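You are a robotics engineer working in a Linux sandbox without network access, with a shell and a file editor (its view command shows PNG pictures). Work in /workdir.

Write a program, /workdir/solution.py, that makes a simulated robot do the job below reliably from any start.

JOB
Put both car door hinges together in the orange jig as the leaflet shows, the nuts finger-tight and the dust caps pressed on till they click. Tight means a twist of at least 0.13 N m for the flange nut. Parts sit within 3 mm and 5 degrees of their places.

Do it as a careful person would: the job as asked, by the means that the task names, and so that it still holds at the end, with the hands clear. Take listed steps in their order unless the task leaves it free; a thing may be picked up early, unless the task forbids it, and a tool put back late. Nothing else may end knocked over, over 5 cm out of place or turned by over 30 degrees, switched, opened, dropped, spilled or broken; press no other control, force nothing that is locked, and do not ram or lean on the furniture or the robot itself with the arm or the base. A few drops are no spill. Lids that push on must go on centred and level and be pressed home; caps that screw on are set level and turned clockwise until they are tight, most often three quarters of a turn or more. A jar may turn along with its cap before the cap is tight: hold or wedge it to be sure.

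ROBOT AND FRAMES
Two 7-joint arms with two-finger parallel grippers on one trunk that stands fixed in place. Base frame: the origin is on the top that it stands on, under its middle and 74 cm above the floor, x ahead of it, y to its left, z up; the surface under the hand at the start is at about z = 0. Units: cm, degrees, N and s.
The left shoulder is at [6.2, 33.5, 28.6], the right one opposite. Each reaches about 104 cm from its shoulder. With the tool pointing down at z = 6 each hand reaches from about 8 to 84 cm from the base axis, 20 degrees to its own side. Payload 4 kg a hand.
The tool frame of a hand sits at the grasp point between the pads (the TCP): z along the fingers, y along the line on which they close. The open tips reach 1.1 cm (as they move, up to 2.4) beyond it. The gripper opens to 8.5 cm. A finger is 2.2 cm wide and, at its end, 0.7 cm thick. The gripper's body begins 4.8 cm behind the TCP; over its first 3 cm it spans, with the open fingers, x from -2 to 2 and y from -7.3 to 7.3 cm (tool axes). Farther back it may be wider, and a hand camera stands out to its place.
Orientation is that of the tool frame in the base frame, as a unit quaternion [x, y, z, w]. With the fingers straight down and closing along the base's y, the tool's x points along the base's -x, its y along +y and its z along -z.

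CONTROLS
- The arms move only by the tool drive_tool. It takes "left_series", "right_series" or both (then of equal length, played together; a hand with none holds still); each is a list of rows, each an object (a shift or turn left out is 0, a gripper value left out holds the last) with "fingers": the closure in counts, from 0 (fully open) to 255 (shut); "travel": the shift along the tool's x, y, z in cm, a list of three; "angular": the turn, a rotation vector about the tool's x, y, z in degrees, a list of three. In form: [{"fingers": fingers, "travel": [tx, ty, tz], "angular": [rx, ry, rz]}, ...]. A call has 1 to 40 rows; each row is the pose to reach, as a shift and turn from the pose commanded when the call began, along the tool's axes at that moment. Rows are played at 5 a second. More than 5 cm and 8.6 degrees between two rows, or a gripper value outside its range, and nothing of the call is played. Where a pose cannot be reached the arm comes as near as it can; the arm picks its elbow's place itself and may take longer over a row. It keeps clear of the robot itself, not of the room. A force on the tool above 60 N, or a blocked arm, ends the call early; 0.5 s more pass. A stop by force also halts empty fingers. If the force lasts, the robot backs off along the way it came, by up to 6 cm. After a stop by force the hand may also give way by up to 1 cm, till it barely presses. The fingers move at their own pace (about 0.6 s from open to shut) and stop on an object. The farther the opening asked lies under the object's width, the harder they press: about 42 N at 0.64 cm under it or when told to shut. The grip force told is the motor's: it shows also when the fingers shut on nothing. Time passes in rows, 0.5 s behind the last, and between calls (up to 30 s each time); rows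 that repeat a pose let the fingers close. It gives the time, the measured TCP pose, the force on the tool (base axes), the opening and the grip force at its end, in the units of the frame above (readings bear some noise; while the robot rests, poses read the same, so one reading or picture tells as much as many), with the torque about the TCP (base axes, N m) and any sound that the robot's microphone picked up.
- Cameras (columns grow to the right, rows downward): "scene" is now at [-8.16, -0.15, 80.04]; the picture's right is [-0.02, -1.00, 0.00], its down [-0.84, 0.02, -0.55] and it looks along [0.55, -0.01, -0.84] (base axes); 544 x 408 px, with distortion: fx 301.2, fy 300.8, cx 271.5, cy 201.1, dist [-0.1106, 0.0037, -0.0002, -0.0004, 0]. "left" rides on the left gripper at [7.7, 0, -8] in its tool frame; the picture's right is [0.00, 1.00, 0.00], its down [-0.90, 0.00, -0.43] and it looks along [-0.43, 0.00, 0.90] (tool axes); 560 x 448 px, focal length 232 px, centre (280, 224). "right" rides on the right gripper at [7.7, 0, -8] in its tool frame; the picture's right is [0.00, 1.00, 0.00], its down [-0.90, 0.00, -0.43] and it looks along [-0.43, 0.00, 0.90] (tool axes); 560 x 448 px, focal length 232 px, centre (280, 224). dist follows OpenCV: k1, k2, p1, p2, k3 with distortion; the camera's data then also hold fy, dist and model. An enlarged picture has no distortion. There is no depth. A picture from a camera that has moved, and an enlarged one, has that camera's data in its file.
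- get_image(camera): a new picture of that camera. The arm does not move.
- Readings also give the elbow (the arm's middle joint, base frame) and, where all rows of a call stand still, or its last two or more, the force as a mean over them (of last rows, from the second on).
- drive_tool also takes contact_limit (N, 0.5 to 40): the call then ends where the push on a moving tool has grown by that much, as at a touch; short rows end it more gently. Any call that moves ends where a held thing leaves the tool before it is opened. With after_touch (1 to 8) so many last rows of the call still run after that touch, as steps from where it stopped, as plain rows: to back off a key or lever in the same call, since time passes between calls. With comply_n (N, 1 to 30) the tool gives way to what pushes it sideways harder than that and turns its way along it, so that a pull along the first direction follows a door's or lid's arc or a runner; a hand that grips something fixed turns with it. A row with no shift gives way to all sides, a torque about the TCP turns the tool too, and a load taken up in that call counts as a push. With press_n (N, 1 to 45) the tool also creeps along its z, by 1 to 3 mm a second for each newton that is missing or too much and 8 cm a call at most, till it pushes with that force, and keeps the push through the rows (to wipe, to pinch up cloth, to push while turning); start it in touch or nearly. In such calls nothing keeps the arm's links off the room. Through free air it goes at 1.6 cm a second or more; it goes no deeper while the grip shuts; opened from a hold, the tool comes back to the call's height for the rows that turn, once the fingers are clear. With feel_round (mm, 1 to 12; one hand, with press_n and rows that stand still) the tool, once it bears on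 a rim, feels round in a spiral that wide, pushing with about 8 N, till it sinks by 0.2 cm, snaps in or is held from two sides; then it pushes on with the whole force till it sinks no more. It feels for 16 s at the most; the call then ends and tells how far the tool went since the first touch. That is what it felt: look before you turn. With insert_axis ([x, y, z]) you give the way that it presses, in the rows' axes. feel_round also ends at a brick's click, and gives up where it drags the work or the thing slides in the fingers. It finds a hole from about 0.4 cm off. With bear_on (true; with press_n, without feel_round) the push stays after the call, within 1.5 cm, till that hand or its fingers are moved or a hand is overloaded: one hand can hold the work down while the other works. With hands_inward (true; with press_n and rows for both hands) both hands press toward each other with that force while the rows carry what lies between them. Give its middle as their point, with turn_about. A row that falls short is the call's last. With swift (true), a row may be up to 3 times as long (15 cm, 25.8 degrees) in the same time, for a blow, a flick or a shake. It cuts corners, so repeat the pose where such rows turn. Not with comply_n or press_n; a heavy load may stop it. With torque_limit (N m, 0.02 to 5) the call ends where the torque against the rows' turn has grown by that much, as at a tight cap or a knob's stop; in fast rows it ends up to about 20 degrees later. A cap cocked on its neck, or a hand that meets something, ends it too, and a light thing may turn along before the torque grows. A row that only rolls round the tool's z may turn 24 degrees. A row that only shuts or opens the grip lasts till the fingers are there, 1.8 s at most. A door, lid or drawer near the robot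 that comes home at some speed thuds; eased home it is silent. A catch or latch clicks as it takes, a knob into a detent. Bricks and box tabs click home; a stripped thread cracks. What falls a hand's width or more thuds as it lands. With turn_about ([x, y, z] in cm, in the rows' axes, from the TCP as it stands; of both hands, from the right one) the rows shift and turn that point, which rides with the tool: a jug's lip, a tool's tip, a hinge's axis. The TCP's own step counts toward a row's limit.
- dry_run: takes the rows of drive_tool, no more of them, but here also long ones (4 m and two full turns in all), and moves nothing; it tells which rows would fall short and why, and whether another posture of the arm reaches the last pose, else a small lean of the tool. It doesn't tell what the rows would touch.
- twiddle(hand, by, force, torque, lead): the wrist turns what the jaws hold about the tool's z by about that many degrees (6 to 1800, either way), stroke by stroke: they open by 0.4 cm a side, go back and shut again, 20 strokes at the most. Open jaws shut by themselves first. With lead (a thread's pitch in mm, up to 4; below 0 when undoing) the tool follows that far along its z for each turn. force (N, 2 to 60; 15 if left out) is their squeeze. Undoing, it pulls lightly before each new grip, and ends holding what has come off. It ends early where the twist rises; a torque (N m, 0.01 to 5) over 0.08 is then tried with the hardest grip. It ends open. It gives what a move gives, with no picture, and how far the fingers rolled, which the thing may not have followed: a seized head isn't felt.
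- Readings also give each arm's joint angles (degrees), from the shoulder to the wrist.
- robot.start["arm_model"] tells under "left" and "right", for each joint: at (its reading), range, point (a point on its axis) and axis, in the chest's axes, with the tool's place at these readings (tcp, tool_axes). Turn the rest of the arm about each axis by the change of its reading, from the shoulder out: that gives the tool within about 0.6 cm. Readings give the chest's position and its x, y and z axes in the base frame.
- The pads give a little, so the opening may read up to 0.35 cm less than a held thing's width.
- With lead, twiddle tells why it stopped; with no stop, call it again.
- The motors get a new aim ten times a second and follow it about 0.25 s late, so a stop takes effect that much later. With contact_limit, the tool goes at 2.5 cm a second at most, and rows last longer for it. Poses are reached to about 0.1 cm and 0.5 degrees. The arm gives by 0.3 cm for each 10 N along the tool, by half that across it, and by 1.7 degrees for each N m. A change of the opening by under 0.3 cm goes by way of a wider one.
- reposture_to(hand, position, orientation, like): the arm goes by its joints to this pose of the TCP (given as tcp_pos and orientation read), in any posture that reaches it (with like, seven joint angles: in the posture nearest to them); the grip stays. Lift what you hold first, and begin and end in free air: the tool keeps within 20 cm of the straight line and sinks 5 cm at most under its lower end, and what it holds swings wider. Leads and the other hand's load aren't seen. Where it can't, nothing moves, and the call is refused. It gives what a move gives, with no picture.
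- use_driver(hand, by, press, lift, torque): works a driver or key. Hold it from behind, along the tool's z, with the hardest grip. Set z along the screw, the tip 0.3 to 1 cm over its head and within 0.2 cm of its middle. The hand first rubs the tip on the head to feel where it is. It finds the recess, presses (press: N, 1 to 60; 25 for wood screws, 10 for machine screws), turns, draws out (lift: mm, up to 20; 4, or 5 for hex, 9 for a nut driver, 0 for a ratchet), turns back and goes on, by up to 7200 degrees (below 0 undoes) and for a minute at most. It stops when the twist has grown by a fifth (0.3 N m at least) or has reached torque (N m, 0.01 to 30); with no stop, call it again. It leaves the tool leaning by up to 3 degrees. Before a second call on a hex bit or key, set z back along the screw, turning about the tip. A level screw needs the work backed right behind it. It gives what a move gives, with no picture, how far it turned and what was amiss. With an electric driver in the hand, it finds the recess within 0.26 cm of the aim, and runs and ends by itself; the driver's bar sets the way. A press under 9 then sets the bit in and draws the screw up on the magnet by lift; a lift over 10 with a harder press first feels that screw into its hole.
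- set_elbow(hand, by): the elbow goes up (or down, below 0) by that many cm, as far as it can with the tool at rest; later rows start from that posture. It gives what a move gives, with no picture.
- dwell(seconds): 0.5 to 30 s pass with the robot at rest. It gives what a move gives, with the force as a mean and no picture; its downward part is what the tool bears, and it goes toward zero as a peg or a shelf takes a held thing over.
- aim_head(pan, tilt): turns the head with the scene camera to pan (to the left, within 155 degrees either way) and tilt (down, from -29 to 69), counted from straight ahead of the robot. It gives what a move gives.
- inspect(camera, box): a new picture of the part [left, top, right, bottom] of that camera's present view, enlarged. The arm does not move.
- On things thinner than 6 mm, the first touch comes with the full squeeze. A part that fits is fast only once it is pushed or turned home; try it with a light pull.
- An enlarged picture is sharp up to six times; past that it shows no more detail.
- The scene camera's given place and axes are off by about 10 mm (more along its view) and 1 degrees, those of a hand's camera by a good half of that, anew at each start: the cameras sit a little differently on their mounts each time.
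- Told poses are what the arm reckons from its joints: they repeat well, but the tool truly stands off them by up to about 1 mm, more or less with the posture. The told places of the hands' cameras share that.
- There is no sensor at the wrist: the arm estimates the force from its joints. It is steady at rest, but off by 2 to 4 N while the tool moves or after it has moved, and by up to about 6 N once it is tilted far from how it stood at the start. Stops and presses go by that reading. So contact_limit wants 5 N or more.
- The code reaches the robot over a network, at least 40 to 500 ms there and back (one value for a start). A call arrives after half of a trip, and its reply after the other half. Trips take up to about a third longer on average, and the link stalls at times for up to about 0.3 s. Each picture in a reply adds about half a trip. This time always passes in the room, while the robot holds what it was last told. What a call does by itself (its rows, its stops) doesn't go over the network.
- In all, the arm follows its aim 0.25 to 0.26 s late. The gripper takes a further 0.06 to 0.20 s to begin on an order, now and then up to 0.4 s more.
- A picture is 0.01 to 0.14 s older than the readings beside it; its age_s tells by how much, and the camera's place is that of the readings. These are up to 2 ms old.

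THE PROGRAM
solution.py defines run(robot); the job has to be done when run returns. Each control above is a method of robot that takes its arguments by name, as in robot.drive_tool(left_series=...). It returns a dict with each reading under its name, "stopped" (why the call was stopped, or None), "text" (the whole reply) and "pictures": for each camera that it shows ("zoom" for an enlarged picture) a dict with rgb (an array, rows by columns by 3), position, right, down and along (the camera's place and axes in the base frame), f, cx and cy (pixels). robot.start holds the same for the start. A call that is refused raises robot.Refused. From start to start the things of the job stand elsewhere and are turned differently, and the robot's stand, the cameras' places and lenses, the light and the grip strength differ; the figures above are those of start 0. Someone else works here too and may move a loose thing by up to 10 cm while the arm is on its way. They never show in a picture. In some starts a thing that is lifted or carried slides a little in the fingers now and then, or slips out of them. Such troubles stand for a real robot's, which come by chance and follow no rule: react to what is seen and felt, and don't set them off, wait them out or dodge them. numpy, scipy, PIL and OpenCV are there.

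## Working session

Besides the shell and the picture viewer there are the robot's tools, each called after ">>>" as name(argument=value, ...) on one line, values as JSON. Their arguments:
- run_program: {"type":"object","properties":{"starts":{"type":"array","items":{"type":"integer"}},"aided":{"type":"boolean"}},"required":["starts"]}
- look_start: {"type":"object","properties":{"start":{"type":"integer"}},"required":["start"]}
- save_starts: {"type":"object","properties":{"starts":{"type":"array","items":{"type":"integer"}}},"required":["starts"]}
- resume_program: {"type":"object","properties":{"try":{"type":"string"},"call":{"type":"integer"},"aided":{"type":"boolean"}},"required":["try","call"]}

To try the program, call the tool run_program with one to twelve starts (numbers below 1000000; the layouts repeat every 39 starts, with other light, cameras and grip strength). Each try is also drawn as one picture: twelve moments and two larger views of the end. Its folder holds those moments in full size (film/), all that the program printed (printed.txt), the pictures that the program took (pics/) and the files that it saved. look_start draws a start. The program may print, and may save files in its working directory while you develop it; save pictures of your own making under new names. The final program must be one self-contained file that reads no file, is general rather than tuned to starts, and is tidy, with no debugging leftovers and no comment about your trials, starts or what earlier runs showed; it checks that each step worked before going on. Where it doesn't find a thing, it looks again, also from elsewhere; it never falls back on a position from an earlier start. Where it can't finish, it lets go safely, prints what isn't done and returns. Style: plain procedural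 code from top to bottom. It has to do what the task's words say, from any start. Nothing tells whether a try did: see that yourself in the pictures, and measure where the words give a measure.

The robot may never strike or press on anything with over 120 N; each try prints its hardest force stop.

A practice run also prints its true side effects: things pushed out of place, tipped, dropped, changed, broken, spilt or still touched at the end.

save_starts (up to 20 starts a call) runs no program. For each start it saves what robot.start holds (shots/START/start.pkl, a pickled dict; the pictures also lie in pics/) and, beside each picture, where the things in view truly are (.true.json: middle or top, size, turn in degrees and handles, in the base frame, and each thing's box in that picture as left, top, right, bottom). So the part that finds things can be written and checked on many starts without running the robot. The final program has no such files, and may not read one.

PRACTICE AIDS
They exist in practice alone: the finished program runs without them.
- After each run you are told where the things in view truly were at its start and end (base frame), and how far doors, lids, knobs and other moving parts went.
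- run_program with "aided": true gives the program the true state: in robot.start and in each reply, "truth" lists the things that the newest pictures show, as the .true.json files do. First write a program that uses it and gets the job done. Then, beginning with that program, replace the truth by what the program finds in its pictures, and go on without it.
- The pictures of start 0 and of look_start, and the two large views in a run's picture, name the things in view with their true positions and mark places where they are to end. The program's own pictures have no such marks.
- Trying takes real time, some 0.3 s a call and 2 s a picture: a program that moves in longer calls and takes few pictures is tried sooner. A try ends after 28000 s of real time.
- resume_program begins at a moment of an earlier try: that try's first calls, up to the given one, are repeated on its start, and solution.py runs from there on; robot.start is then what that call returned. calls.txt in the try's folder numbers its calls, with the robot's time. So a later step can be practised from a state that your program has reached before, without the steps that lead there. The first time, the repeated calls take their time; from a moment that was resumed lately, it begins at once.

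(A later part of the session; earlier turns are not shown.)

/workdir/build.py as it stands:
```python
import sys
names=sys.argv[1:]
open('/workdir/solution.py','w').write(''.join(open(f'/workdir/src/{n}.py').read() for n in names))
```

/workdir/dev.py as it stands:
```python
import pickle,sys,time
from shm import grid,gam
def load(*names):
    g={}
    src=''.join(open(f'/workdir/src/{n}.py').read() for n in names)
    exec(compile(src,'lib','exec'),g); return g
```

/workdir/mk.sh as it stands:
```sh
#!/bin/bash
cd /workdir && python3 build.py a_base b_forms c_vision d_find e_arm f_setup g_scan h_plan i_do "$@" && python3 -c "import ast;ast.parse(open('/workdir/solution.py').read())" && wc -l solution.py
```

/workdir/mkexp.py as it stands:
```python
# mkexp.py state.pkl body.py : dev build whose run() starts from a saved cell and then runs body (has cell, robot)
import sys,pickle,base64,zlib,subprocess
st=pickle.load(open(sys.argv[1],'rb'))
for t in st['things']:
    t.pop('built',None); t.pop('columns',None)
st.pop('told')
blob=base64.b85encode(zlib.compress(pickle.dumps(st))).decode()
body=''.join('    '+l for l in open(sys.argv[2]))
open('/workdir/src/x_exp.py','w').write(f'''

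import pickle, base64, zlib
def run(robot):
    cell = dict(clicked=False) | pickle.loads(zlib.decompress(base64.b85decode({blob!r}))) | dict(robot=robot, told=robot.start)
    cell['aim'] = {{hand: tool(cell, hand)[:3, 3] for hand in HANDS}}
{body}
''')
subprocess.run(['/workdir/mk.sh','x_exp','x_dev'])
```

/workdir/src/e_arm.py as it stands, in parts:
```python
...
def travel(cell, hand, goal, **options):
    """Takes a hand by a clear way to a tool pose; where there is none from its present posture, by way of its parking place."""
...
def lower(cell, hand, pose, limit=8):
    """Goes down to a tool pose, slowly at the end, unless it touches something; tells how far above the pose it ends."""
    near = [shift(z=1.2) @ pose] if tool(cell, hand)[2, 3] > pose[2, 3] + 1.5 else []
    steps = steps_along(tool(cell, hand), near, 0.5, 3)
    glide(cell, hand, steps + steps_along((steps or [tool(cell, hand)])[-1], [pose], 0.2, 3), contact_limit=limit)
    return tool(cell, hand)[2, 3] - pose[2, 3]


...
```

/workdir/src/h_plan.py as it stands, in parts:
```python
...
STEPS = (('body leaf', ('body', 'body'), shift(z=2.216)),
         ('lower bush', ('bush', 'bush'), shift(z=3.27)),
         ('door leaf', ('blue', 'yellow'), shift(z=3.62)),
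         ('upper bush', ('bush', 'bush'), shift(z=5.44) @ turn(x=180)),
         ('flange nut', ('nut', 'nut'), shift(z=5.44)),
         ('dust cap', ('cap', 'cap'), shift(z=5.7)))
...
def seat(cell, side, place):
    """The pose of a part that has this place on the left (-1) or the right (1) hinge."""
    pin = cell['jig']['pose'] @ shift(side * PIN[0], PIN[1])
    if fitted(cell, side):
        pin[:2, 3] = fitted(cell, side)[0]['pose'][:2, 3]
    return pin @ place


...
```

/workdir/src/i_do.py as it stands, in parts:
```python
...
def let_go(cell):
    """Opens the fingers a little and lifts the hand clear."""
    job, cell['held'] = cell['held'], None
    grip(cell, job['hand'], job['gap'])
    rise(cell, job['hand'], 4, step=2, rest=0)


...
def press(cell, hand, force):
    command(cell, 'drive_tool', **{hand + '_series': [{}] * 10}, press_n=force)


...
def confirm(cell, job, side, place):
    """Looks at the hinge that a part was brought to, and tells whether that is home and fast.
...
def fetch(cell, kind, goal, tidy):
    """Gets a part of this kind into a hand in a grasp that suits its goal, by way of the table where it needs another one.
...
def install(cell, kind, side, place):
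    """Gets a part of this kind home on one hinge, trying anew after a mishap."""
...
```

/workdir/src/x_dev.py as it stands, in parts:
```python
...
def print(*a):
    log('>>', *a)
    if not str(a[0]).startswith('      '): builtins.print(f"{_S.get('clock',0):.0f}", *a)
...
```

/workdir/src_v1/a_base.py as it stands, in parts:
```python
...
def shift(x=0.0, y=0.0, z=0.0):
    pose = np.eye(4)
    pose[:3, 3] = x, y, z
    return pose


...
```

```bash
cd /workdir && cut -c1-200 runs/017_start70/log.txt | sed 's/J \[[^]]*\]//' | sed -n '12,60p'; cat > /tmp/e1.py <<'EOF'
side, place = 1, STEPS[5][2]
def truth(tag):
    r = robot.get_image(camera=hand)
    print(tag, [(t['centre'], t['tilt']) for t in r['truth'] if t['name'] == 'dust cap'], 'clicked', cell['clicked'])
job = fetch(cell, 'cap', seat(cell, side, place), True); hand = job['hand']
cell['clicked'] = False
travel(cell, hand, shift(z=3.3) @ job['place'])
lower(cell, hand, shift(z=0.2) @ job['place'] @ shift(0.3, 0.05))
press(cell, hand, 20); truth('pressed')
let_go(cell); truth('let go')
ok = confirm(cell, job, side, place); print('confirm', ok); truth('end')
if not ok:
    install(cell, 'cap', side, place); truth('again')
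EOF
python3 mkexp.py runs/015_start70/cell0348.pkl /tmp/e1.py
```

```text
1152 1035.2 VIEW 1 call 11 insert right 9
1152 1035.2   held  [-0.08, 0.0, 0.07] [-0.0, 0.0, -0.0] trim 0.15
1152 1035.2   pin [-0.0, 0.06] 0.1
1154 1037.0 drive r 1  [28.88, -9.82, 11.28] F [-0.0, 0.0, 0.0] g 2.48   
1155 1038.0 drive r 1  [28.83, -9.84, 10.64] F [-1.0, -0.0, 1.0] g 2.48   
1158 1040.9 drive r 10 {'contact_limit': 8} [28.83, -9.86, 8.78] F [-2.0, 0.0, 1.0] g 2.48   
1158 1040.9   lower -> 0.02 [-0.01, -0.02]
1160 1040.9 >> inserted [([28.8, 0.1, 6.5], 0), ([28.9, -9.9, 6.8], 0)] clicked False
1162 1042.7 drive r 1  [28.85, -9.84, 8.81] F [-2.0, 1.0, 1.0] g 3.37   
1163 1044.0 drive r 2  [28.79, -9.84, 12.87] F [-1.0, 1.0, 0.0] g 3.37   
1164 1044.0 >> let go [([28.8, 0.1, 6.5], 0), ([28.8, -9.9, 6.6], 0)] clicked False
1165 1046.7 drive r 5  [28.66, -9.84, 16.57] F [-1.0, 1.0, -1.0] g 8.53   
1167 1046.7 VIEW 2 call 21 confirm right 14
1167 1046.7   pin [-0.01, 0.09] -0.4
1167 1046.7   fitted cap [0.09, -0.01, 0.0] lean 0.0 s 0.90
1168 1049.4 drive r 5  [28.78, -10.03, 12.19] F [-2.0, -0.0, 1.0] g 0.0   
1171 1052.5 drive r 11 {'contact_limit': 8} [28.83, -10.01, 9.83] F [-2.0, 0.0, 4.0] g 0.0   
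1171 1052.5   lower -> 0.11 [0.02, -0.01]
1176 1055.3 drive r 10 {'press_n': 30} [28.82, -10.0, 9.68] F [-6.0, -5.0, 30.0] g 0.0   heard: snap
1177 1057.0 drive r 4  [28.85, -9.98, 12.51] F [-2.0, -1.0, -0.0] g 0.0   
1179 1059.2 drive r 5  [28.68, -9.96, 16.6] F [-0.0, 1.0, -0.0] g 8.53   
1180 1059.2 VIEW 3 call 28 confirm right 14
1180 1059.2   pin [-0.04, 0.1] -0.4
1180 1059.2 >> confirm True
1181 1059.2 >> end [([28.8, 0.1, 6.5], 0), ([28.8, -9.9, 6.5], 0)] clicked True
1181 1059.2 >> ['stopped', 'text', 'clock', 'left_tcp_pos', 'left_orientation', 'left_force', 'left_mean force', 'left_ft_torque', 'left_finger_gap', 'left_grasp_force', 'left_joint angles', 'left_elb
1764 solution.py
```

>>> resume_program(try="015_start70", call=348, aided=true)

```text
start 70: the program ran to its end; ended at 1137 s after 69 calls; force stops 0; side effects: none; picture: runs/018_start70/film.png
truly, at the start (base frame, cm): body leaf middle [14.9, 16.4, 2.2], turned 145.0 degrees; blue dotted door leaf middle [38.1, 14.2, 2.0], turned 89.0 degrees; flanged bush middle [36.3, 27.6, 2.0], turned 84.0 degrees; flanged bush middle [35.7, 22.3, 2.0], turned 84.0 degrees; body leaf middle [22.2, -25.3, 2.2], turned 162.0 degrees; yellow dotted door leaf middle [15.4, -5.8, 2.0], turned 18.0 degrees; flanged bush middle [36.7, -31.6, 2.0], turned 72.0 degrees; flanged bush middle [35.1, -36.7, 2.0], turned 72.0 degrees; flange nut middle [38.0, -4.9, 0.5], turned -63.0 degrees; dust cap middle [30.6, 15.5, 0.8], turned -42.0 degrees; flange nut middle [28.3, -33.9, 0.5], turned -37.0 degrees; dust cap middle [45.0, -15.1, 0.8], turned 128.0 degrees; leaflet middle [64.6, -2.0, 13.3], turned -85.0 degrees; peg board middle [38.7, 24.7, 1.1], turned -96.0 degrees; peg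 board middle [38.5, -34.9, 1.1], turned -108.0 degrees
truly, at the end (base frame, cm): body leaf middle [29.4, 0.1, 4.4], turned -90.0 degrees; blue dotted door leaf middle [27.2, 1.5, 5.6], turned -89.0 degrees; flanged bush middle [28.8, 0.0, 4.9], turned 16.0 degrees; body leaf middle [29.5, -10.0, 4.4], turned -90.0 degrees; yellow dotted door leaf middle [27.3, -11.4, 5.6], turned -89.0 degrees; flanged bush middle [28.9, -10.0, 4.9], turned 161.0 degrees; dust cap middle [28.8, 0.1, 6.5], turned -27.0 degrees; dust cap middle [28.8, -10.0, 6.5], turned 148.0 degrees; peg board middle [38.5, -34.9, 1.1], turned -108.0 degrees; leaflet middle [64.6, -2.0, 13.3], turned -85.0 degrees; peg board middle [38.6, 24.6, 1.1], turned -96.0 degrees
1041 pressed [([28.8, 0.1, 6.5], 0), ([29.1, -9.3, 6.6], 34)] clicked False
1044 let go [([28.8, 0.1, 6.5], 0), ([18.7, 0.0, 0.8], 0)] clicked False
1047 confirm False
1047 end [([28.8, 0.1, 6.5], 0), ([18.7, 0.0, 0.8], 0)] clicked False
1136 again [([28.8, 0.1, 6.5], 0), ([28.8, -10.0, 6.5], 0)] clicked True
end 1135.8 real 138
```

```bash
cd /workdir && cat mk.sh && wc -l src/*.py && cat src/i_do.py
```

```text
#!/bin/bash
cd /workdir && python3 build.py a_base b_forms c_vision d_find e_arm f_setup g_scan h_plan i_do "$@" && python3 -c "import ast;ast.parse(open('/workdir/solution.py').read())" && wc -l solution.py
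  131 src/a_base.py
   77 src/b_forms.py
  177 src/c_vision.py
   51 src/d_find.py
  322 src/e_arm.py
   86 src/f_setup.py
  263 src/g_scan.py
  184 src/h_plan.py
  379 src/i_do.py
   38 src/x_collect.py
   74 src/x_dev.py
   20 src/x_exp.py
   29 src/x_track.py
 1831 total


# ---------------------------------------------------------------- picking up and setting down

def look_again(cell, hand, part):
    """Looks at a part from where the hand is, and gives it as it lies now."""
    point = middle(part['kind'], part['pose'])
    for span, within_cm in ((18, 2), (60, 15)):
        view = snap(cell, hand, point, span)
        scan(cell, view)
        near = [(norm(middle(thing['kind'], thing['pose']) - point), k, thing) for k, thing in enumerate(loose(cell, part['kind']))]
        if near and min(near)[0] < within_cm and min(near)[2] is not part:
            return min(near)[2], span < 20
    cell['things'] = without(cell['things'], part)
    cell['lost'][part['kind']] = point
    raise RuntimeError(f"the {part['kind']} is not where it was")


def pick_up(cell, part, goal=None):
    """Grasps a part after a close look at it, so that it can go to its goal or else to a better place on the table.

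    Where a neighbour keeps the fingers from it, that one is grasped instead, to be set aside."""
    up = goal[2, :3] if goal is not None else np.array([0, 0, -1 if part['kind'] == 'bush' and lean(part['pose']) > 90 else 1])
    fresh = False
    for _ in range(5):
        job = (goal is not None and plan_fit(cell, part, goal)) or plan_hop(cell, part, up)
        if job is None:
            point = middle(part['kind'], part['pose'])
            hand = None if fresh else aim_at(cell, point, 20, cell['hands'])
            if hand is None:
                near = [(norm(middle(other['kind'], other['pose']) - point), k, other)
                        for k, other in enumerate(without(loose(cell), part)) if other['kind'] != 'board']
                if goal is None or not near or min(near)[0] > 9:
                    raise RuntimeError(f"there is no way to grasp the {part['kind']}")
                return pick_up(cell, min(near)[2])
        else:
            hand, hover = job['hand'], shift(z=HOVER) @ job['grasp']
            cell['failed'].append((hand, job['grasp']))
            change = inv(tool(cell, hand)) @ hover
            if fresh and norm(change[:3, 3]) < 3 and norm(rotvec(change)) < 50:
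                break
            travel(cell, hand, hover, gap=8.5)
            cell['failed'].pop()
        part, fresh = look_again(cell, hand, part)
    else:
        raise RuntimeError(f"no grasp of the {part['kind']} held up to a second look")
    cell['held'] = job
    onward = route(hand, job['grasp'], shift(z=6) @ job['place'], load(cell), without(cell['things'], part))
    cell['held'] = None
    if not onward or not in_reach(cell, hand, [hover, job['grasp'], *onward, job['place']]):
        raise RuntimeError(f"the {hand} arm cannot carry the {part['kind']} in this grasp")
    move(cell, hand, [hover, shift(z=4.5) @ job['grasp']], gap=job['gap'], rest=3)
    if lower(cell, hand, job['grasp']) > 0.2:
        raise RuntimeError(f"the fingers met something above the {part['kind']}")
    gap = grip(cell, hand, 0)
    if not job['width'] - 0.5 < gap < job['width'] + 0.2 or gap < 0.3:
        grip(cell, hand, job['gap'])
        raise RuntimeError(f"the fingers closed to {gap} cm on the {part['kind']}")
    cell['failed'].pop()
    cell['things'], cell['held'] = without(cell['things'], part), job
    job['shut'] = gap
    move(cell, hand, [shift(z=4) @ tool(cell, hand)], step=2, rest=0)
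    return job


def still_held(cell):
    job = cell['held']
    return job is not None and reading(cell, job['hand'], 'finger_gap') > max(0.25, 0.6 * job['shut'])


def check_held(cell):
    if not still_held(cell):
        raise RuntimeError(f"the {cell['held']['part']['kind']} has left the fingers")


def let_go(cell):
    """Opens the fingers a little and lifts the hand clear."""
    job, cell['held'] = cell['held'], None
    grip(cell, job['hand'], job['gap'])
    rise(cell, job['hand'], 4, step=2, rest=0)


def set_down(cell, place):
    """Sets the held part on the table at this pose of the tool."""
    job = cell['held']
    travel(cell, job['hand'], shift(z=5) @ place)
    if lower(cell, job['hand'], place, 6) > 1.2:
        cell['unexplained'].append(place[:3, 3] * [1, 1, 0])
        raise RuntimeError('something is in the way on the table')
    check_held(cell)
    pose = place @ job['hold']
    let_go(cell)
    cell['things'].append(dict(kind=job['part']['kind'], pose=shift(z=-carry(pose, FORMS[job['part']['kind']]['hull'])[:, 2].min()) @ pose))


def recover(cell):
    """Leaves the working hand empty and in free air; a part that it still holds goes back on the table."""
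    hand, job = cell['working'], cell['held']
    if hand is None:
        return
    spot = carry(tool(cell, hand), (0, 0, 2)) * [1, 1, 0]
    if tool(cell, hand)[2, 3] < 13:
        rise(cell, hand, min(6, 13 - tool(cell, hand)[2, 3]), step=1.5)
    for _ in range(3):
        if still_held(cell):
            kind, pose = job['part']['kind'], job['part']['pose']
            goals = resting_places(cell, hand, kind, [shift(*-pose[:3, 3]) @ pose], pose[2, :3])
            place = best_place(cell, job, goals, cell['things'])[1]
            try:
                set_down(cell, shift(z=0.1) @ job['grasp'] if place is None else place)
            except RuntimeError:
                spot = carry(tool(cell, hand), (0, 0, 2)) * [1, 1, 0]
                rise(cell, hand, 5, step=1.5)
    if cell['held']:
        cell['lost'][job['part']['kind']], cell['held'] = spot, None
        grip(cell, hand, job['gap'])


# ---------------------------------------------------------------- seeing the parts in the fingers and on the hinges

def sight_held(cell, view):
    """Measures how the part sits in the fingers. They centre it, so what it seems to lie to one side corrects the camera."""
    job = cell['held']
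    hand, form = job['hand'], FORMS[job['part']['kind']]
    pinch = tool(cell, hand) @ shift(z=fingertip(job['width']) - 0.5)
    start = inv(pinch) @ tool(cell, hand) @ job['hold']
    fingers = shape(gripper(reading(cell, hand, 'finger_gap') + 0.1)[1:], 9)
    fits = []
    for slide in (0.07, 0.25, 0.45, 0.7):
        for tilts in ((0,), (-16, -11, -6, 6, 11, 16)):
            first = inv(pinch) @ hunt(view, form, [pinch @ shift(z=slide) @ turn(y=tilt) @ start for tilt in tilts], 0.5, 0.025)[0][1]
            seen = view | dict(covers=[(fingers, tool(cell, hand) @ shift(y=(first @ inv(start))[1, 3]), 0.08)])
            six = settle(lambda six: [(seen, form, pinch @ nudge(six) @ first, ())], (0.05, 0.05, 0.01, 0.2, 0.5, 0.5), (0.04, 0.03, 0.02))
            moved = nudge(six) @ first @ inv(start)
            share = support(seen, form, pinch @ moved @ start)[0]
            fits.append((share - 0.35 * slide - 0.3 * abs(moved[0, 3]) - 0.012 * lean(moved), len(fits), share, moved))
    _, _, share, moved = max(fits)
    if share > 0.33 and abs(moved[1, 3]) < 0.35:
        job['hold'] = inv(tool(cell, hand)) @ pinch @ shift(y=-moved[1, 3]) @ moved @ start
        cell['trim'][hand] = cell['trim'][hand] @ shift(-moved[1, 3])
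        view['pose'] = view['pose'] @ shift(-moved[1, 3])


def sight_pin(cell, view, side, blind):
    """Measures where the pin of a hinge stands, though this (shape, pose, margin) may hide some of it; its parts go along."""
    if not fitted(cell, side):
        return
    body = fitted(cell, side)[0]
    others = screens(without(cell['things'], body), body['pose'][:3, 3]) + [blind]
    poses = [refit([view], FORMS['body'], shift(x, y) @ body['pose'], (0.1, 0.1, 0, 0, 0, 1), (0.08, 0.04, 0.03), others)
             for x in (0, -0.15, 0.15) for y in (0, -0.15, 0.15)]
    pose = max(poses, key=lambda pose: support(view, FORMS['body'], pose, others)[0])
    finer = refit([view], FORMS['tip'], pose, (0.08, 0.08, 0, 0, 0, 0), (0.06, 0.03, 0.02), others)
    share, count = support(view, FORMS['tip'], finer, others)
    pose = finer if share > 0.5 and count > 35 else pose
    for thing in fitted(cell, side)[1:]:
        thing['pose'] = shift(*pose[:3, 3] - body['pose'][:3, 3]) @ thing['pose']
    body['pose'] = pose


def sight_fitted(cell, view, kind, goal):
    """The pose of a part that sits at its goal on a hinge or is stuck above it, or None if the view shows none there."""
    form, centre = FORMS[kind], middle(kind, goal)
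    others = screens(cell['things'], centre)
    seated = [goal @ turn(z=spin) for spin in (range(0, 60, 10) if kind == 'nut' else (0,))]
    tilts = [np.eye(4)] + [turn(*carry(turn(z=way), (tilt, 0, 0))) for tilt in (10, 22) for way in range(0, 360, 45)]
    highest = 1.7 if kind == 'body' else 7.0 - carry(goal, form['hull'])[:, 2].min()
    stuck = [shift(*centre + (0, 0, height)) @ tilt @ shift(*-centre) @ pose
             for height in np.arange(0.3, highest, 0.35) for tilt in tilts for pose in seated[::2]]
    best = 0.52 if kind == 'cap' else 0.38, None
    for poses, reach, handicap in ((seated, 0.3, 0), (stuck, 0.5, 0.12)):
        for _, pose in hunt(view, form, poses, reach, 0.03)[:4] if best[0] < 0.6 else []:
            pose = refit([view], form, pose, (0.08, 0.08, 0.06, 1, 1, 2), (0.08, 0.04, 0.03), others)
            if right_colour(cell, view, kind, pose):
                best = max(best, (support(view, form, pose, others)[0] - handicap, pose), key=lambda pair: pair[0])
    return best[1]


# ---------------------------------------------------------------- fitting parts

def aligned(cell, goal):
    """The tool pose that puts the held part at its goal; a round part keeps its heading."""
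    job = cell['held']
    now = tool(cell, job['hand'])
    part = now @ job['hold']
    spin = rotvec(goal @ inv(part))
    if job['part']['kind'] in ROUND:
        spin = np.degrees(np.cross(part[:3, 2], goal[:3, 2]))
    spin[:2] *= norm(spin[:2]) > 2
    return shift(*goal[:3, 3]) @ turn(*spin) @ shift(*-part[:3, 3]) @ now


def insert(cell, side, place):
    """Lines the held part up by sight over its place on a hinge, and lowers it there, feeling for the way in if need be.

    A nut goes as far as the start of the thread, a cap as far as its catch."""
    job = cell['held']
    hand, kind = job['hand'], job['part']['kind']
    start = shift(z=dict(nut=0.8, cap=0.28).get(kind, 0)) @ place
    slack = dict(nut=0.2, cap=0.25).get(kind, 0.45)
    height = (5.8 if kind == 'body' else 9.0) - carry(place, FORMS[kind]['hull'])[:, 2].min()
    hover = shift(z=height - 0.25 * (place[2, 2] < 0)) @ job['place']
    for attempt in range(3):
        travel(cell, hand, hover)
        check_held(cell)
        view = snap(cell, hand, middle(kind, tool(cell, hand) @ job['hold']) - (0, 0, 2), 9 if kind in ROUND else 14)
        sight_held(cell, view)
        sight_pin(cell, view, side, (FORMS[kind], tool(cell, hand) @ job['hold'], 0.1))
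        target = aligned(cell, seat(cell, side, start))
        for drop in (0.6, 1.2):
            move(cell, hand, [shift(z=hover[2, 3] - drop - target[2, 3]) @ target], rest=0)
        above = lower(cell, hand, shift(z=-0.15) @ target) - 0.15
        check_held(cell)
        if above > slack and (attempt or kind != 'cap'):
            command(cell, 'drive_tool', **{hand + '_series': [{}] * 3}, press_n=9, feel_round=4)
            above = tool(cell, hand)[2, 3] - target[2, 3]
            if above > slack:
                above = lower(cell, hand, shift(z=-0.15 - above) @ tool(cell, hand)) - 0.15
            check_held(cell)
        if above <= slack:
            return
        rise(cell, hand, hover[2, 3] - tool(cell, hand)[2, 3], step=1.5)
    raise RuntimeError(f'the {kind} does not go in')


def tighten(cell, hand):
    """Turns the nut between the fingers clockwise, and tells whether it has become tight."""
    for _ in range(4):
        stop = command(cell, 'twiddle', hand=hand, by=1800, force=15, torque=0.2, lead=PITCH)['stopped']
        if stop:
            return 'twist' in stop
    return False


def unscrew(cell, hand):
    """Turns the nut between the fingers back until it has come off."""
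    for _ in range(4):
        command(cell, 'twiddle', hand=hand, by=-1800, force=30, lead=-PITCH)
        if reading(cell, hand, 'finger_gap') < 2.15:
            return
    let_go(cell)
    raise RuntimeError('the nut does not come off')


def press(cell, hand, force):
    command(cell, 'drive_tool', **{hand + '_series': [{}] * 10}, press_n=force)


def fit(cell, side, place):
    """Puts the held part on a hinge, tightens a nut, presses a cap home, and lets go."""
    job = cell['held']
    cell['clicked'], cell['lost'][job['part']['kind']] = False, seat(cell, side, place)[:3, 3]
    insert(cell, side, place)
    if job['part']['kind'] == 'nut':
        job['tight'] = tighten(cell, job['hand'])
    if job['part']['kind'] == 'cap':
        press(cell, job['hand'], 18)
    let_go(cell)


def take_hold(cell, job, pose):
    """Grasps the part of a job once more, where it sits on the hinge below the hand."""
    hand, kind = job['hand'], job['part']['kind']
    grasp = shift(*middle(kind, pose) - middle(kind, job['place'] @ job['hold'])) @ job['place']
    move(cell, hand, [shift(z=4.5) @ grasp], gap=job['gap'] + 0.3, rest=4)
    if lower(cell, hand, grasp) > 0.4:
        raise RuntimeError(f'the fingers met something above the {kind}')
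    if grip(cell, hand, 0) < 0.6 * job['shut']:
        grip(cell, hand, job['gap'])
        raise RuntimeError(f'the fingers missed the {kind}')
    cell['held'] = job


def press_cap(cell, job, pose):
    """Presses on the top of a cap with the shut fingertips."""
    touch = job['place'].copy()
    touch[:3, 3] = carry(pose, (0, 0, 1.65)) + (0, 0, fingertip(0))
    move(cell, job['hand'], [shift(z=2.5) @ touch], gap=0, rest=4)
    lower(cell, job['hand'], touch)
    press(cell, job['hand'], 30)
    rise(cell, job['hand'], 4, step=2)


def confirm(cell, job, side, place):
    """Looks at the hinge that a part was brought to, and tells whether that is home and fast.

    A nut that is still loose is turned on, a cap pressed on, and a part that is stuck goes back to the table."""
    hand, kind = job['hand'], job['part']['kind']
    for attempt in range(4):
        travel(cell, hand, shift(z=HOVER) @ job['place'], gap=8.5)
        view = snap(cell, hand, middle(kind, seat(cell, side, place)), 14)
        sight_pin(cell, view, side, (FORMS[kind], seat(cell, side, place), 0.1))
        goal = seat(cell, side, place)
        pose = goal if kind == 'cap' and cell['clicked'] else sight_fitted(cell, view, kind, goal)
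        if pose is None:
            return False
        off, fast = inv(goal) @ pose, dict(nut=job.get('tight'), cap=cell['clicked']).get(kind, True)
        if fast and norm(off[:3, 3]) < 0.35 and lean(off) < 5:
            cell['things'].append(dict(kind=kind, pose=goal @ shift(*off[:2, 3]) @ turn(z=heading(off)), side=side))
            return True
        if kind == 'cap' and attempt == 0:
            press_cap(cell, job, pose)
            continue
        take_hold(cell, job, pose)
        if kind == 'nut' and not fast and lean(off) < 8 and attempt < 2:
            job['tight'] = tighten(cell, hand)
            let_go(cell)
            continue
        if kind == 'nut':
            unscrew(cell, hand)
        recover(cell)
        return False
    raise RuntimeError(f'the {kind} does not get home')


# ---------------------------------------------------------------- the job

def in_the_way(cell):
    """A loose part that lies where the hinges will stand, or where they would keep the fingers from it."""
    ghosts = [dict(kind=kinds[side > 0], pose=seat(cell, side, place)) for _, kinds, place in STEPS for side in (-1, 1)]
    for part in loose(cell):
        if part['kind'] != 'board' and (np.abs(carry(inv(cell['jig']['pose']), middle(part['kind'], part['pose']))[:2] - (0, 2.9)) < (14, 7)).all():
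            hull = carry(part['pose'], FORMS[part['kind']]['hull'])
            touches = any((hull @ planes[:, :3].T + planes[:, 3]).max(1).min() < 0.2 for _, _, planes in columns(ghosts))
            if (touches and hull[:, 2].max() > 2.1) or not plan(cell, part, (part['pose'][None], np.zeros(1)), ghosts=ghosts):
                return part
    return None


def fetch(cell, kind, goal, tidy):
    """Gets a part of this kind into a hand in a grasp that suits its goal, by way of the table where it needs another one.

    With tidy, parts that are in the way of the hinges are set aside first."""
    for _ in range(10):
        if missing(cell, kind):
            search(cell, [kind], cell['lost'].get(kind, goal[:3, 3]), 12 if kind in cell['lost'] else 45)
        if not loose(cell, kind):
            raise RuntimeError(f'no {kind} was found')
        part = min(loose(cell, kind), key=lambda part: norm(part['pose'][:3, 3] - goal[:3, 3]) - 100 * part['pose'][2, 2] * goal[2, 2])
        blocking = in_the_way(cell) if tidy else None
        job = pick_up(cell, part, goal) if blocking is None or blocking is part else pick_up(cell, blocking)
        if 'direct' in job:
            return job
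        set_down(cell, job['place'])
    raise RuntimeError(f'the {kind} does not come to stand the right way up')


def install(cell, kind, side, place):
    """Gets a part of this kind home on one hinge, trying anew after a mishap."""
    job = None
    for attempt in range(12):
        try:
            if job and missing(cell, kind) and confirm(cell, job, side, place):
                return
            job = None
            job = fetch(cell, kind, seat(cell, side, place), attempt % 4 < 2)
            fit(cell, side, place)
        except (RuntimeError, cell['robot'].Refused) as mishap:
            print(f'Trying anew: {mishap}.')
            recover(cell)
    raise RuntimeError(f'the {kind} could not be fitted')


def run(robot):
    cell = new_cell(robot)
    left_to_do = [(name, kind, side, place) for name, kinds, place in STEPS for side, kind in zip((-1, 1), kinds)]
    try:
        for view in set_up(cell):
            scan(cell, view)
        search(cell, STOCK, cell['jig']['pose'][:3, 3], 45)
        while left_to_do:
            install(cell, *left_to_do[0][1:])
            left_to_do.pop(0)
        print('Both hinges are together.')
    except (RuntimeError, robot.Refused) as mishap:
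        print(f'Stopped: {mishap}. Not done:', ', '.join(f"{'left' if side < 0 else 'right'} {name}" for name, _, side, _ in left_to_do))
        recover(cell)
    if cell['working']:
        park(cell, cell['working'])
```

```bash
cd /workdir && ls runs && cat src/x_dev.py && grep -n "INSTALL\|>>\|held \|pin \|fitted\|lower ->\|STOP" runs/018_start70/log.txt | sed 's/J \[[^]]*\]//' | cut -c1-170
```

```text
002_start7
004_start7
005_start7
006_start7
007_start7
008_start7
009_start7
010_start7
011_start7
012_start21
012_start26
012_start28
012_start9
013_start26
013_start9
014_start39
014_start40
014_start43
014_start45
014_start49
014_start60
014_start67
014_start75
015_start64
015_start70
016_start70
017_start70
018_start70


# ======== development wrapper
import pickle, time, os, builtins, traceback
cv2.setNumThreads(1)
_LOG = None; _T0 = time.time(); _V = []; _S = {}
def log(*a):
    global _LOG
    _LOG = _LOG or open('log.txt', 'w')
    builtins.print(f"{time.time()-_T0:4.0f} {_S.get('clock',0):5.1f}", *a, file=_LOG, flush=True)
def print(*a):
    log('>>', *a)
    if not str(a[0]).startswith('      '): builtins.print(f"{_S.get('clock',0):.0f}", *a)
def _r(x, n=2): return np.round(np.asarray(x, float), n).tolist()
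def _pose(P): return f"{_r(P[:3,3])} h{heading(P):.0f} l{lean(P):.0f}"
def _state(cell): return {k: v for k, v in cell.items() if k != 'robot'} | dict(told={k: x for k, x in cell['told'].items() if k not in ('pictures',)})
def _wrap(name, after=None, before=None):
    f = globals()[name]
    def g(*a, **k):
        if before: before(*a, **k)
        r = f(*a, **k)
        if after: after(r, *a, **k)
        return r
    globals()[name] = g
def _snapped(view, cell, hand, point, span):
    n = len(_V); _V.append(1)
    strip = lambda t: {k: x for k, x in t.items() if k in ('kind', 'pose', 'side')}
    held = cell['held'] and (cell['held'] | dict(part=strip(cell['held']['part'])))
    pickle.dump(dict(view={k: view[k] for k in ('rgb', 'pose', 'told', 'f', 'centre', 'hand')}, told={k: x for k, x in cell['told'].items() if k not in ('pictures', 'truth', 'text')},
                     things=[strip(t) for t in cell['things']], held=held, tone=cell['tone'], table=cell['table'], truth=_S.get('truth'), hands=cell.get('hands'),
                     caller=traceback.extract_stack()[-3].name), open(f'v{n:03d}.pkl', 'wb'))
    log(f'VIEW {n} call {_S["n"]}', traceback.extract_stack()[-3].name, hand, span)
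_wrap('snap', _snapped)
_wrap('scan', lambda r, cell, view: log('  scan:', ' '.join(f"{t['kind']}{t.get('share',0):.2f}" for t in loose(cell)), 'odd', _r(cell['unexplained'], 0)))
def _job(r, cell, part, *a):
    if r: log('  plan', part['kind'], _pose(part['pose']), r['hand'], f"cost {r['cost']:.1f} w{r['width']} g{r['gap']} tilt {180-lean(r['grasp']):.0f}/{180-lean(r['place']):.0f}", 'direct' in r)
_wrap('plan_fit', _job); _wrap('plan_hop', _job)
def _held0(cell, view): _S['hold'] = cell['held']['hold']; _S['trim'] = cell['trim'][view['hand']]
def _held1(r, cell, view):
    a, b = _S['hold'], cell['held']['hold']; k = cell['held']['part']['kind']; log('  held', 'NOFIT' if a is b else '', _r(middle(k, b) - middle(k, a)), _r(rotvec(b @ inv(a)), 1), 'trim', _r((inv(_S['trim']) @ cell['trim'][view['hand']])[0, 3]))
_wrap('sight_held', _held1, _held0)
def _pin(r, cell, view, side, *a):
    if fitted(cell, side): q = inv(cell['jig']['pose'] @ shift(side * PIN[0], PIN[1])) @ fitted(cell, side)[0]['pose']; log('  pin', _r(q[:2, 3]), round(heading(q), 1))
_wrap('sight_pin', _pin)
_wrap('lower', lambda r, cell, hand, pose, *a: log('  lower ->', round(r, 2), _r((tool(cell, hand) - pose)[:2, 3])))
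_wrap('sight_fitted', lambda p, cell, view, kind, goal: log('  fitted', kind, None if p is None else f"{_r((inv(goal) @ p)[:3, 3])} lean {lean(inv(goal) @ p):.1f} s {support(view, FORMS[kind], p, screens(cell['things'], goal[:3, 3]))[0]:.2f}"))
def _inst(cell, kind, side, place):
    log('INSTALL', kind, side, 'call', _S['n']); pickle.dump(_state(cell), open(f"cell{_S['n']:04d}.pkl", 'wb'))
_wrap('install', None, _inst)
_run = run
def run(robot):
    _S['n'] = 0
    class R:
        start = robot.start; Refused = robot.Refused
        def __getattr__(s, n):
            def f(**k):
                _S['n'] += 1
                r = getattr(robot, n)(**k)
                if 'truth' in r and n in ('inspect', 'get_image'): _S['truth'] = r['truth']
                if n == 'dry_run':
                    if 'fall short' in r['text']: log('   dry', r['text'][:300])
                elif 'left_tcp_pos' in r and n != 'aim_head':
                    _S['clock'] = r['clock']
                    h = k.get('hand') or ('left' if 'left_series' in k else 'right')
                    opt = {a: b for a, b in k.items() if not a.endswith('series') and a not in ('hand', 'position', 'orientation', 'like')}
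                    extra = [l for l in r['text'].split('\n') if 'joints allow' not in l and not l.startswith(('left_', 'right_', 'chest', 'head pan', 'clock', 'truth', 'stopped')) and l.strip()]
                    log(f"{n[:5]} {h[0]} {len(k.get(h+'_series',[]))}", opt or '', r[h + '_tcp_pos'], 'F', _r(r[h + '_force'], 0), 'g', r[h + '_finger_gap'], 'J', [round(x) for x in r[h + '_joint angles']],
                        'STOP ' + r['stopped'].split('; the commanded')[0] if r['stopped'] else '', ' | '.join(extra)[:400])
                return r
            return f
    try: _run(R())
    except Exception:
        print(traceback.format_exc()[-1500:])
    builtins.print('end', _S.get('clock'), f'real {time.time()-_T0:.0f}')
8:  11 1029.6   lower -> -0.01 [0.05, -0.0]
12:  21 1038.0 drive r 12 {'contact_limit': 8} [28.87, -9.68, 9.2] F [-1.0, 0.0, 0.0] g 2.48  STOP stopped in row 11 (right hand): the force on the tool changed by as muc
13:  21 1038.0   lower -> 0.44 [-0.01, 0.02]
15:  28 1040.8 >> pressed [([28.8, 0.1, 6.5], 0), ([29.1, -9.3, 6.6], 34)] clicked False
18:  34 1044.4 >> let go [([28.8, 0.1, 6.5], 0), ([18.7, 0.0, 0.8], 0)] clicked False
21:  37 1047.2   pin [-0.05, -0.02] 0.0
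22:  38 1047.2   fitted cap None
23:  38 1047.2 >> confirm False
24:  39 1047.2 >> end [([28.8, 0.1, 6.5], 0), ([18.7, 0.0, 0.8], 0)] clicked False
25:  39 1047.2 INSTALL cap 1 call 20
60: 105 1116.2   lower -> -0.01 [-0.04, -0.01]
65: 114 1121.5   held  [-0.02, 0.0, 0.07] [-0.0, -0.0, 0.0] trim -0.11
66: 114 1121.5   pin [0.04, 0.04] -0.0
70: 121 1127.3   lower -> -0.04 [-0.04, 0.06]
76: 136 1135.8   pin [0.01, 0.06] -0.1
77: 138 1135.8 >> again [([28.8, 0.1, 6.5], 0), ([28.8, -10.0, 6.5], 0)] clicked True
```

```bash
cd /workdir && ./mk.sh x_dev && cat t_scan.py | head -60
```

```text
1744 solution.py
import pickle,glob,numpy as np,sys,cv2,time
from dev import *
g=load('a_base','b_forms','c_vision','d_find','e_arm','g_scan'); globals().update(g)
KIND={'body leaf':'body','blue dotted door leaf':'blue','yellow dotted door leaf':'yellow','flanged bush':'bush','flange nut':'nut','dust cap':'cap','peg board':'board'}
def rebuild(cell,v):
    w=v['view']; cell['told']=v['told']
    P=w['pose']
    view=view_of(dict(rgb=w['rgb'],position=P[:3,3],right=P[:3,0],down=P[:3,1],along=P[:3,2],f=w['f'],cx=w['centre'][0]+.5,cy=w['centre'][1]+.5))
    return view|dict(hand=w['hand'],covers=robot_covers(cell))
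def newcell(d):
    th=[dict(t) for t in d['things']]
    return dict(things=th,jig=[t for t in th if t['kind']=='jig'][0],tone=d['tone'],table=d.get('table',np.array([[-65,-33],[65,52.]])))
def draw(cell,view,fails=()):
    im=cv2.resize(gam(view['rgb']),None,fx=1,fy=1)
    for t in cell['things']:
        if t['kind'] in STOCK:
            pts,_=outline(view,FORMS[t['kind']],t['pose'])
            if len(pts)==0: continue
            uv=project(view,carry(t['pose'],pts))
            for u,v in uv[::2]: im[int(round(v)),int(round(u))]=(0,255,0)
            cv2.putText(im,f"{t['kind']} {t.get('share',0):.2f} {lean(t['pose']):.0f}",(int(uv[:,0].min()),int(uv[:,1].min())-3),0,0.4,(255,255,0))
    for s in fails:
        u,v=project(view,s); cv2.circle(im,(int(u),int(v)),9,(255,0,0),1)
    return im
def compare(cell,truth):
    out=[]; used=set()
    for t in truth:
        if t['name'] not in KIND: continue
        k=KIND[t['name']]; c=[x for x in loose(cell,k) if norm(middle(k,x['pose'])[:2]-t['centre'][:2])<1.2]
        if not c: out.append(f"MISS {k}{t['centre']}"); continue
        x=c[0]; used.add(id(x)); e=middle(k,x['pose'])-t['centre']
        dy=wrap(heading(x['pose'])-t['yaw']-(30 if k=='nut' else 0),60 if k=='nut' else 360) if k not in('cap','bush') else 0
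        tl=180-t['tilt'] if k=='bush' else t['tilt']
        bad=norm(e[:2])>0.25 or abs(e[2])>0.2 or abs(dy)>4 or abs(lean(x['pose'])-tl)>8
        out.append(f"{'BAD ' if bad else ''}{k} {x['share']:.2f}"+(f" e{e.round(2)} y{dy:.0f} t{lean(x['pose']):.0f}/{tl}" if bad else f" {norm(e[:2])*10:.1f}"))
    out+=[f"FALSE {x['kind']}{x['pose'][:3,3].round(1)} {x['share']:.2f}" for x in loose(cell) if id(x) not in used]
    return '; '.join(out)
if __name__=='__main__':
  for s in sys.argv[2:]:
    d=pickle.load(open(glob.glob(f'runs/01[34]_start{s}/col.pkl')[-1],'rb')); cell=newcell(d); ims=[]; T=[]
    for v in d['views']:
        if v['tag']=='cal' and 'k' not in sys.argv[1]: continue
        if v['tag'] not in('survey','cal') and 'c' not in sys.argv[1]: continue
        if v['tag'] not in('survey','cal') and last in('survey','cal'): print(s,'SURVEY',compare(cell,d['all']))
        view=rebuild(cell,v); t=time.time(); f=scan(cell,view); T.append(round(time.time()-t,1)); ims.append(draw(cell,view,f)); last=v['tag']
    print(s,compare(cell,d['all']),T)
    grid(ims[:6],['']*6,f'/tmp/s{s}.png',3,1)
    if ims[6:]: grid(ims[6:],['']*30,f'/tmp/c{s}.png',4,0.8)
```

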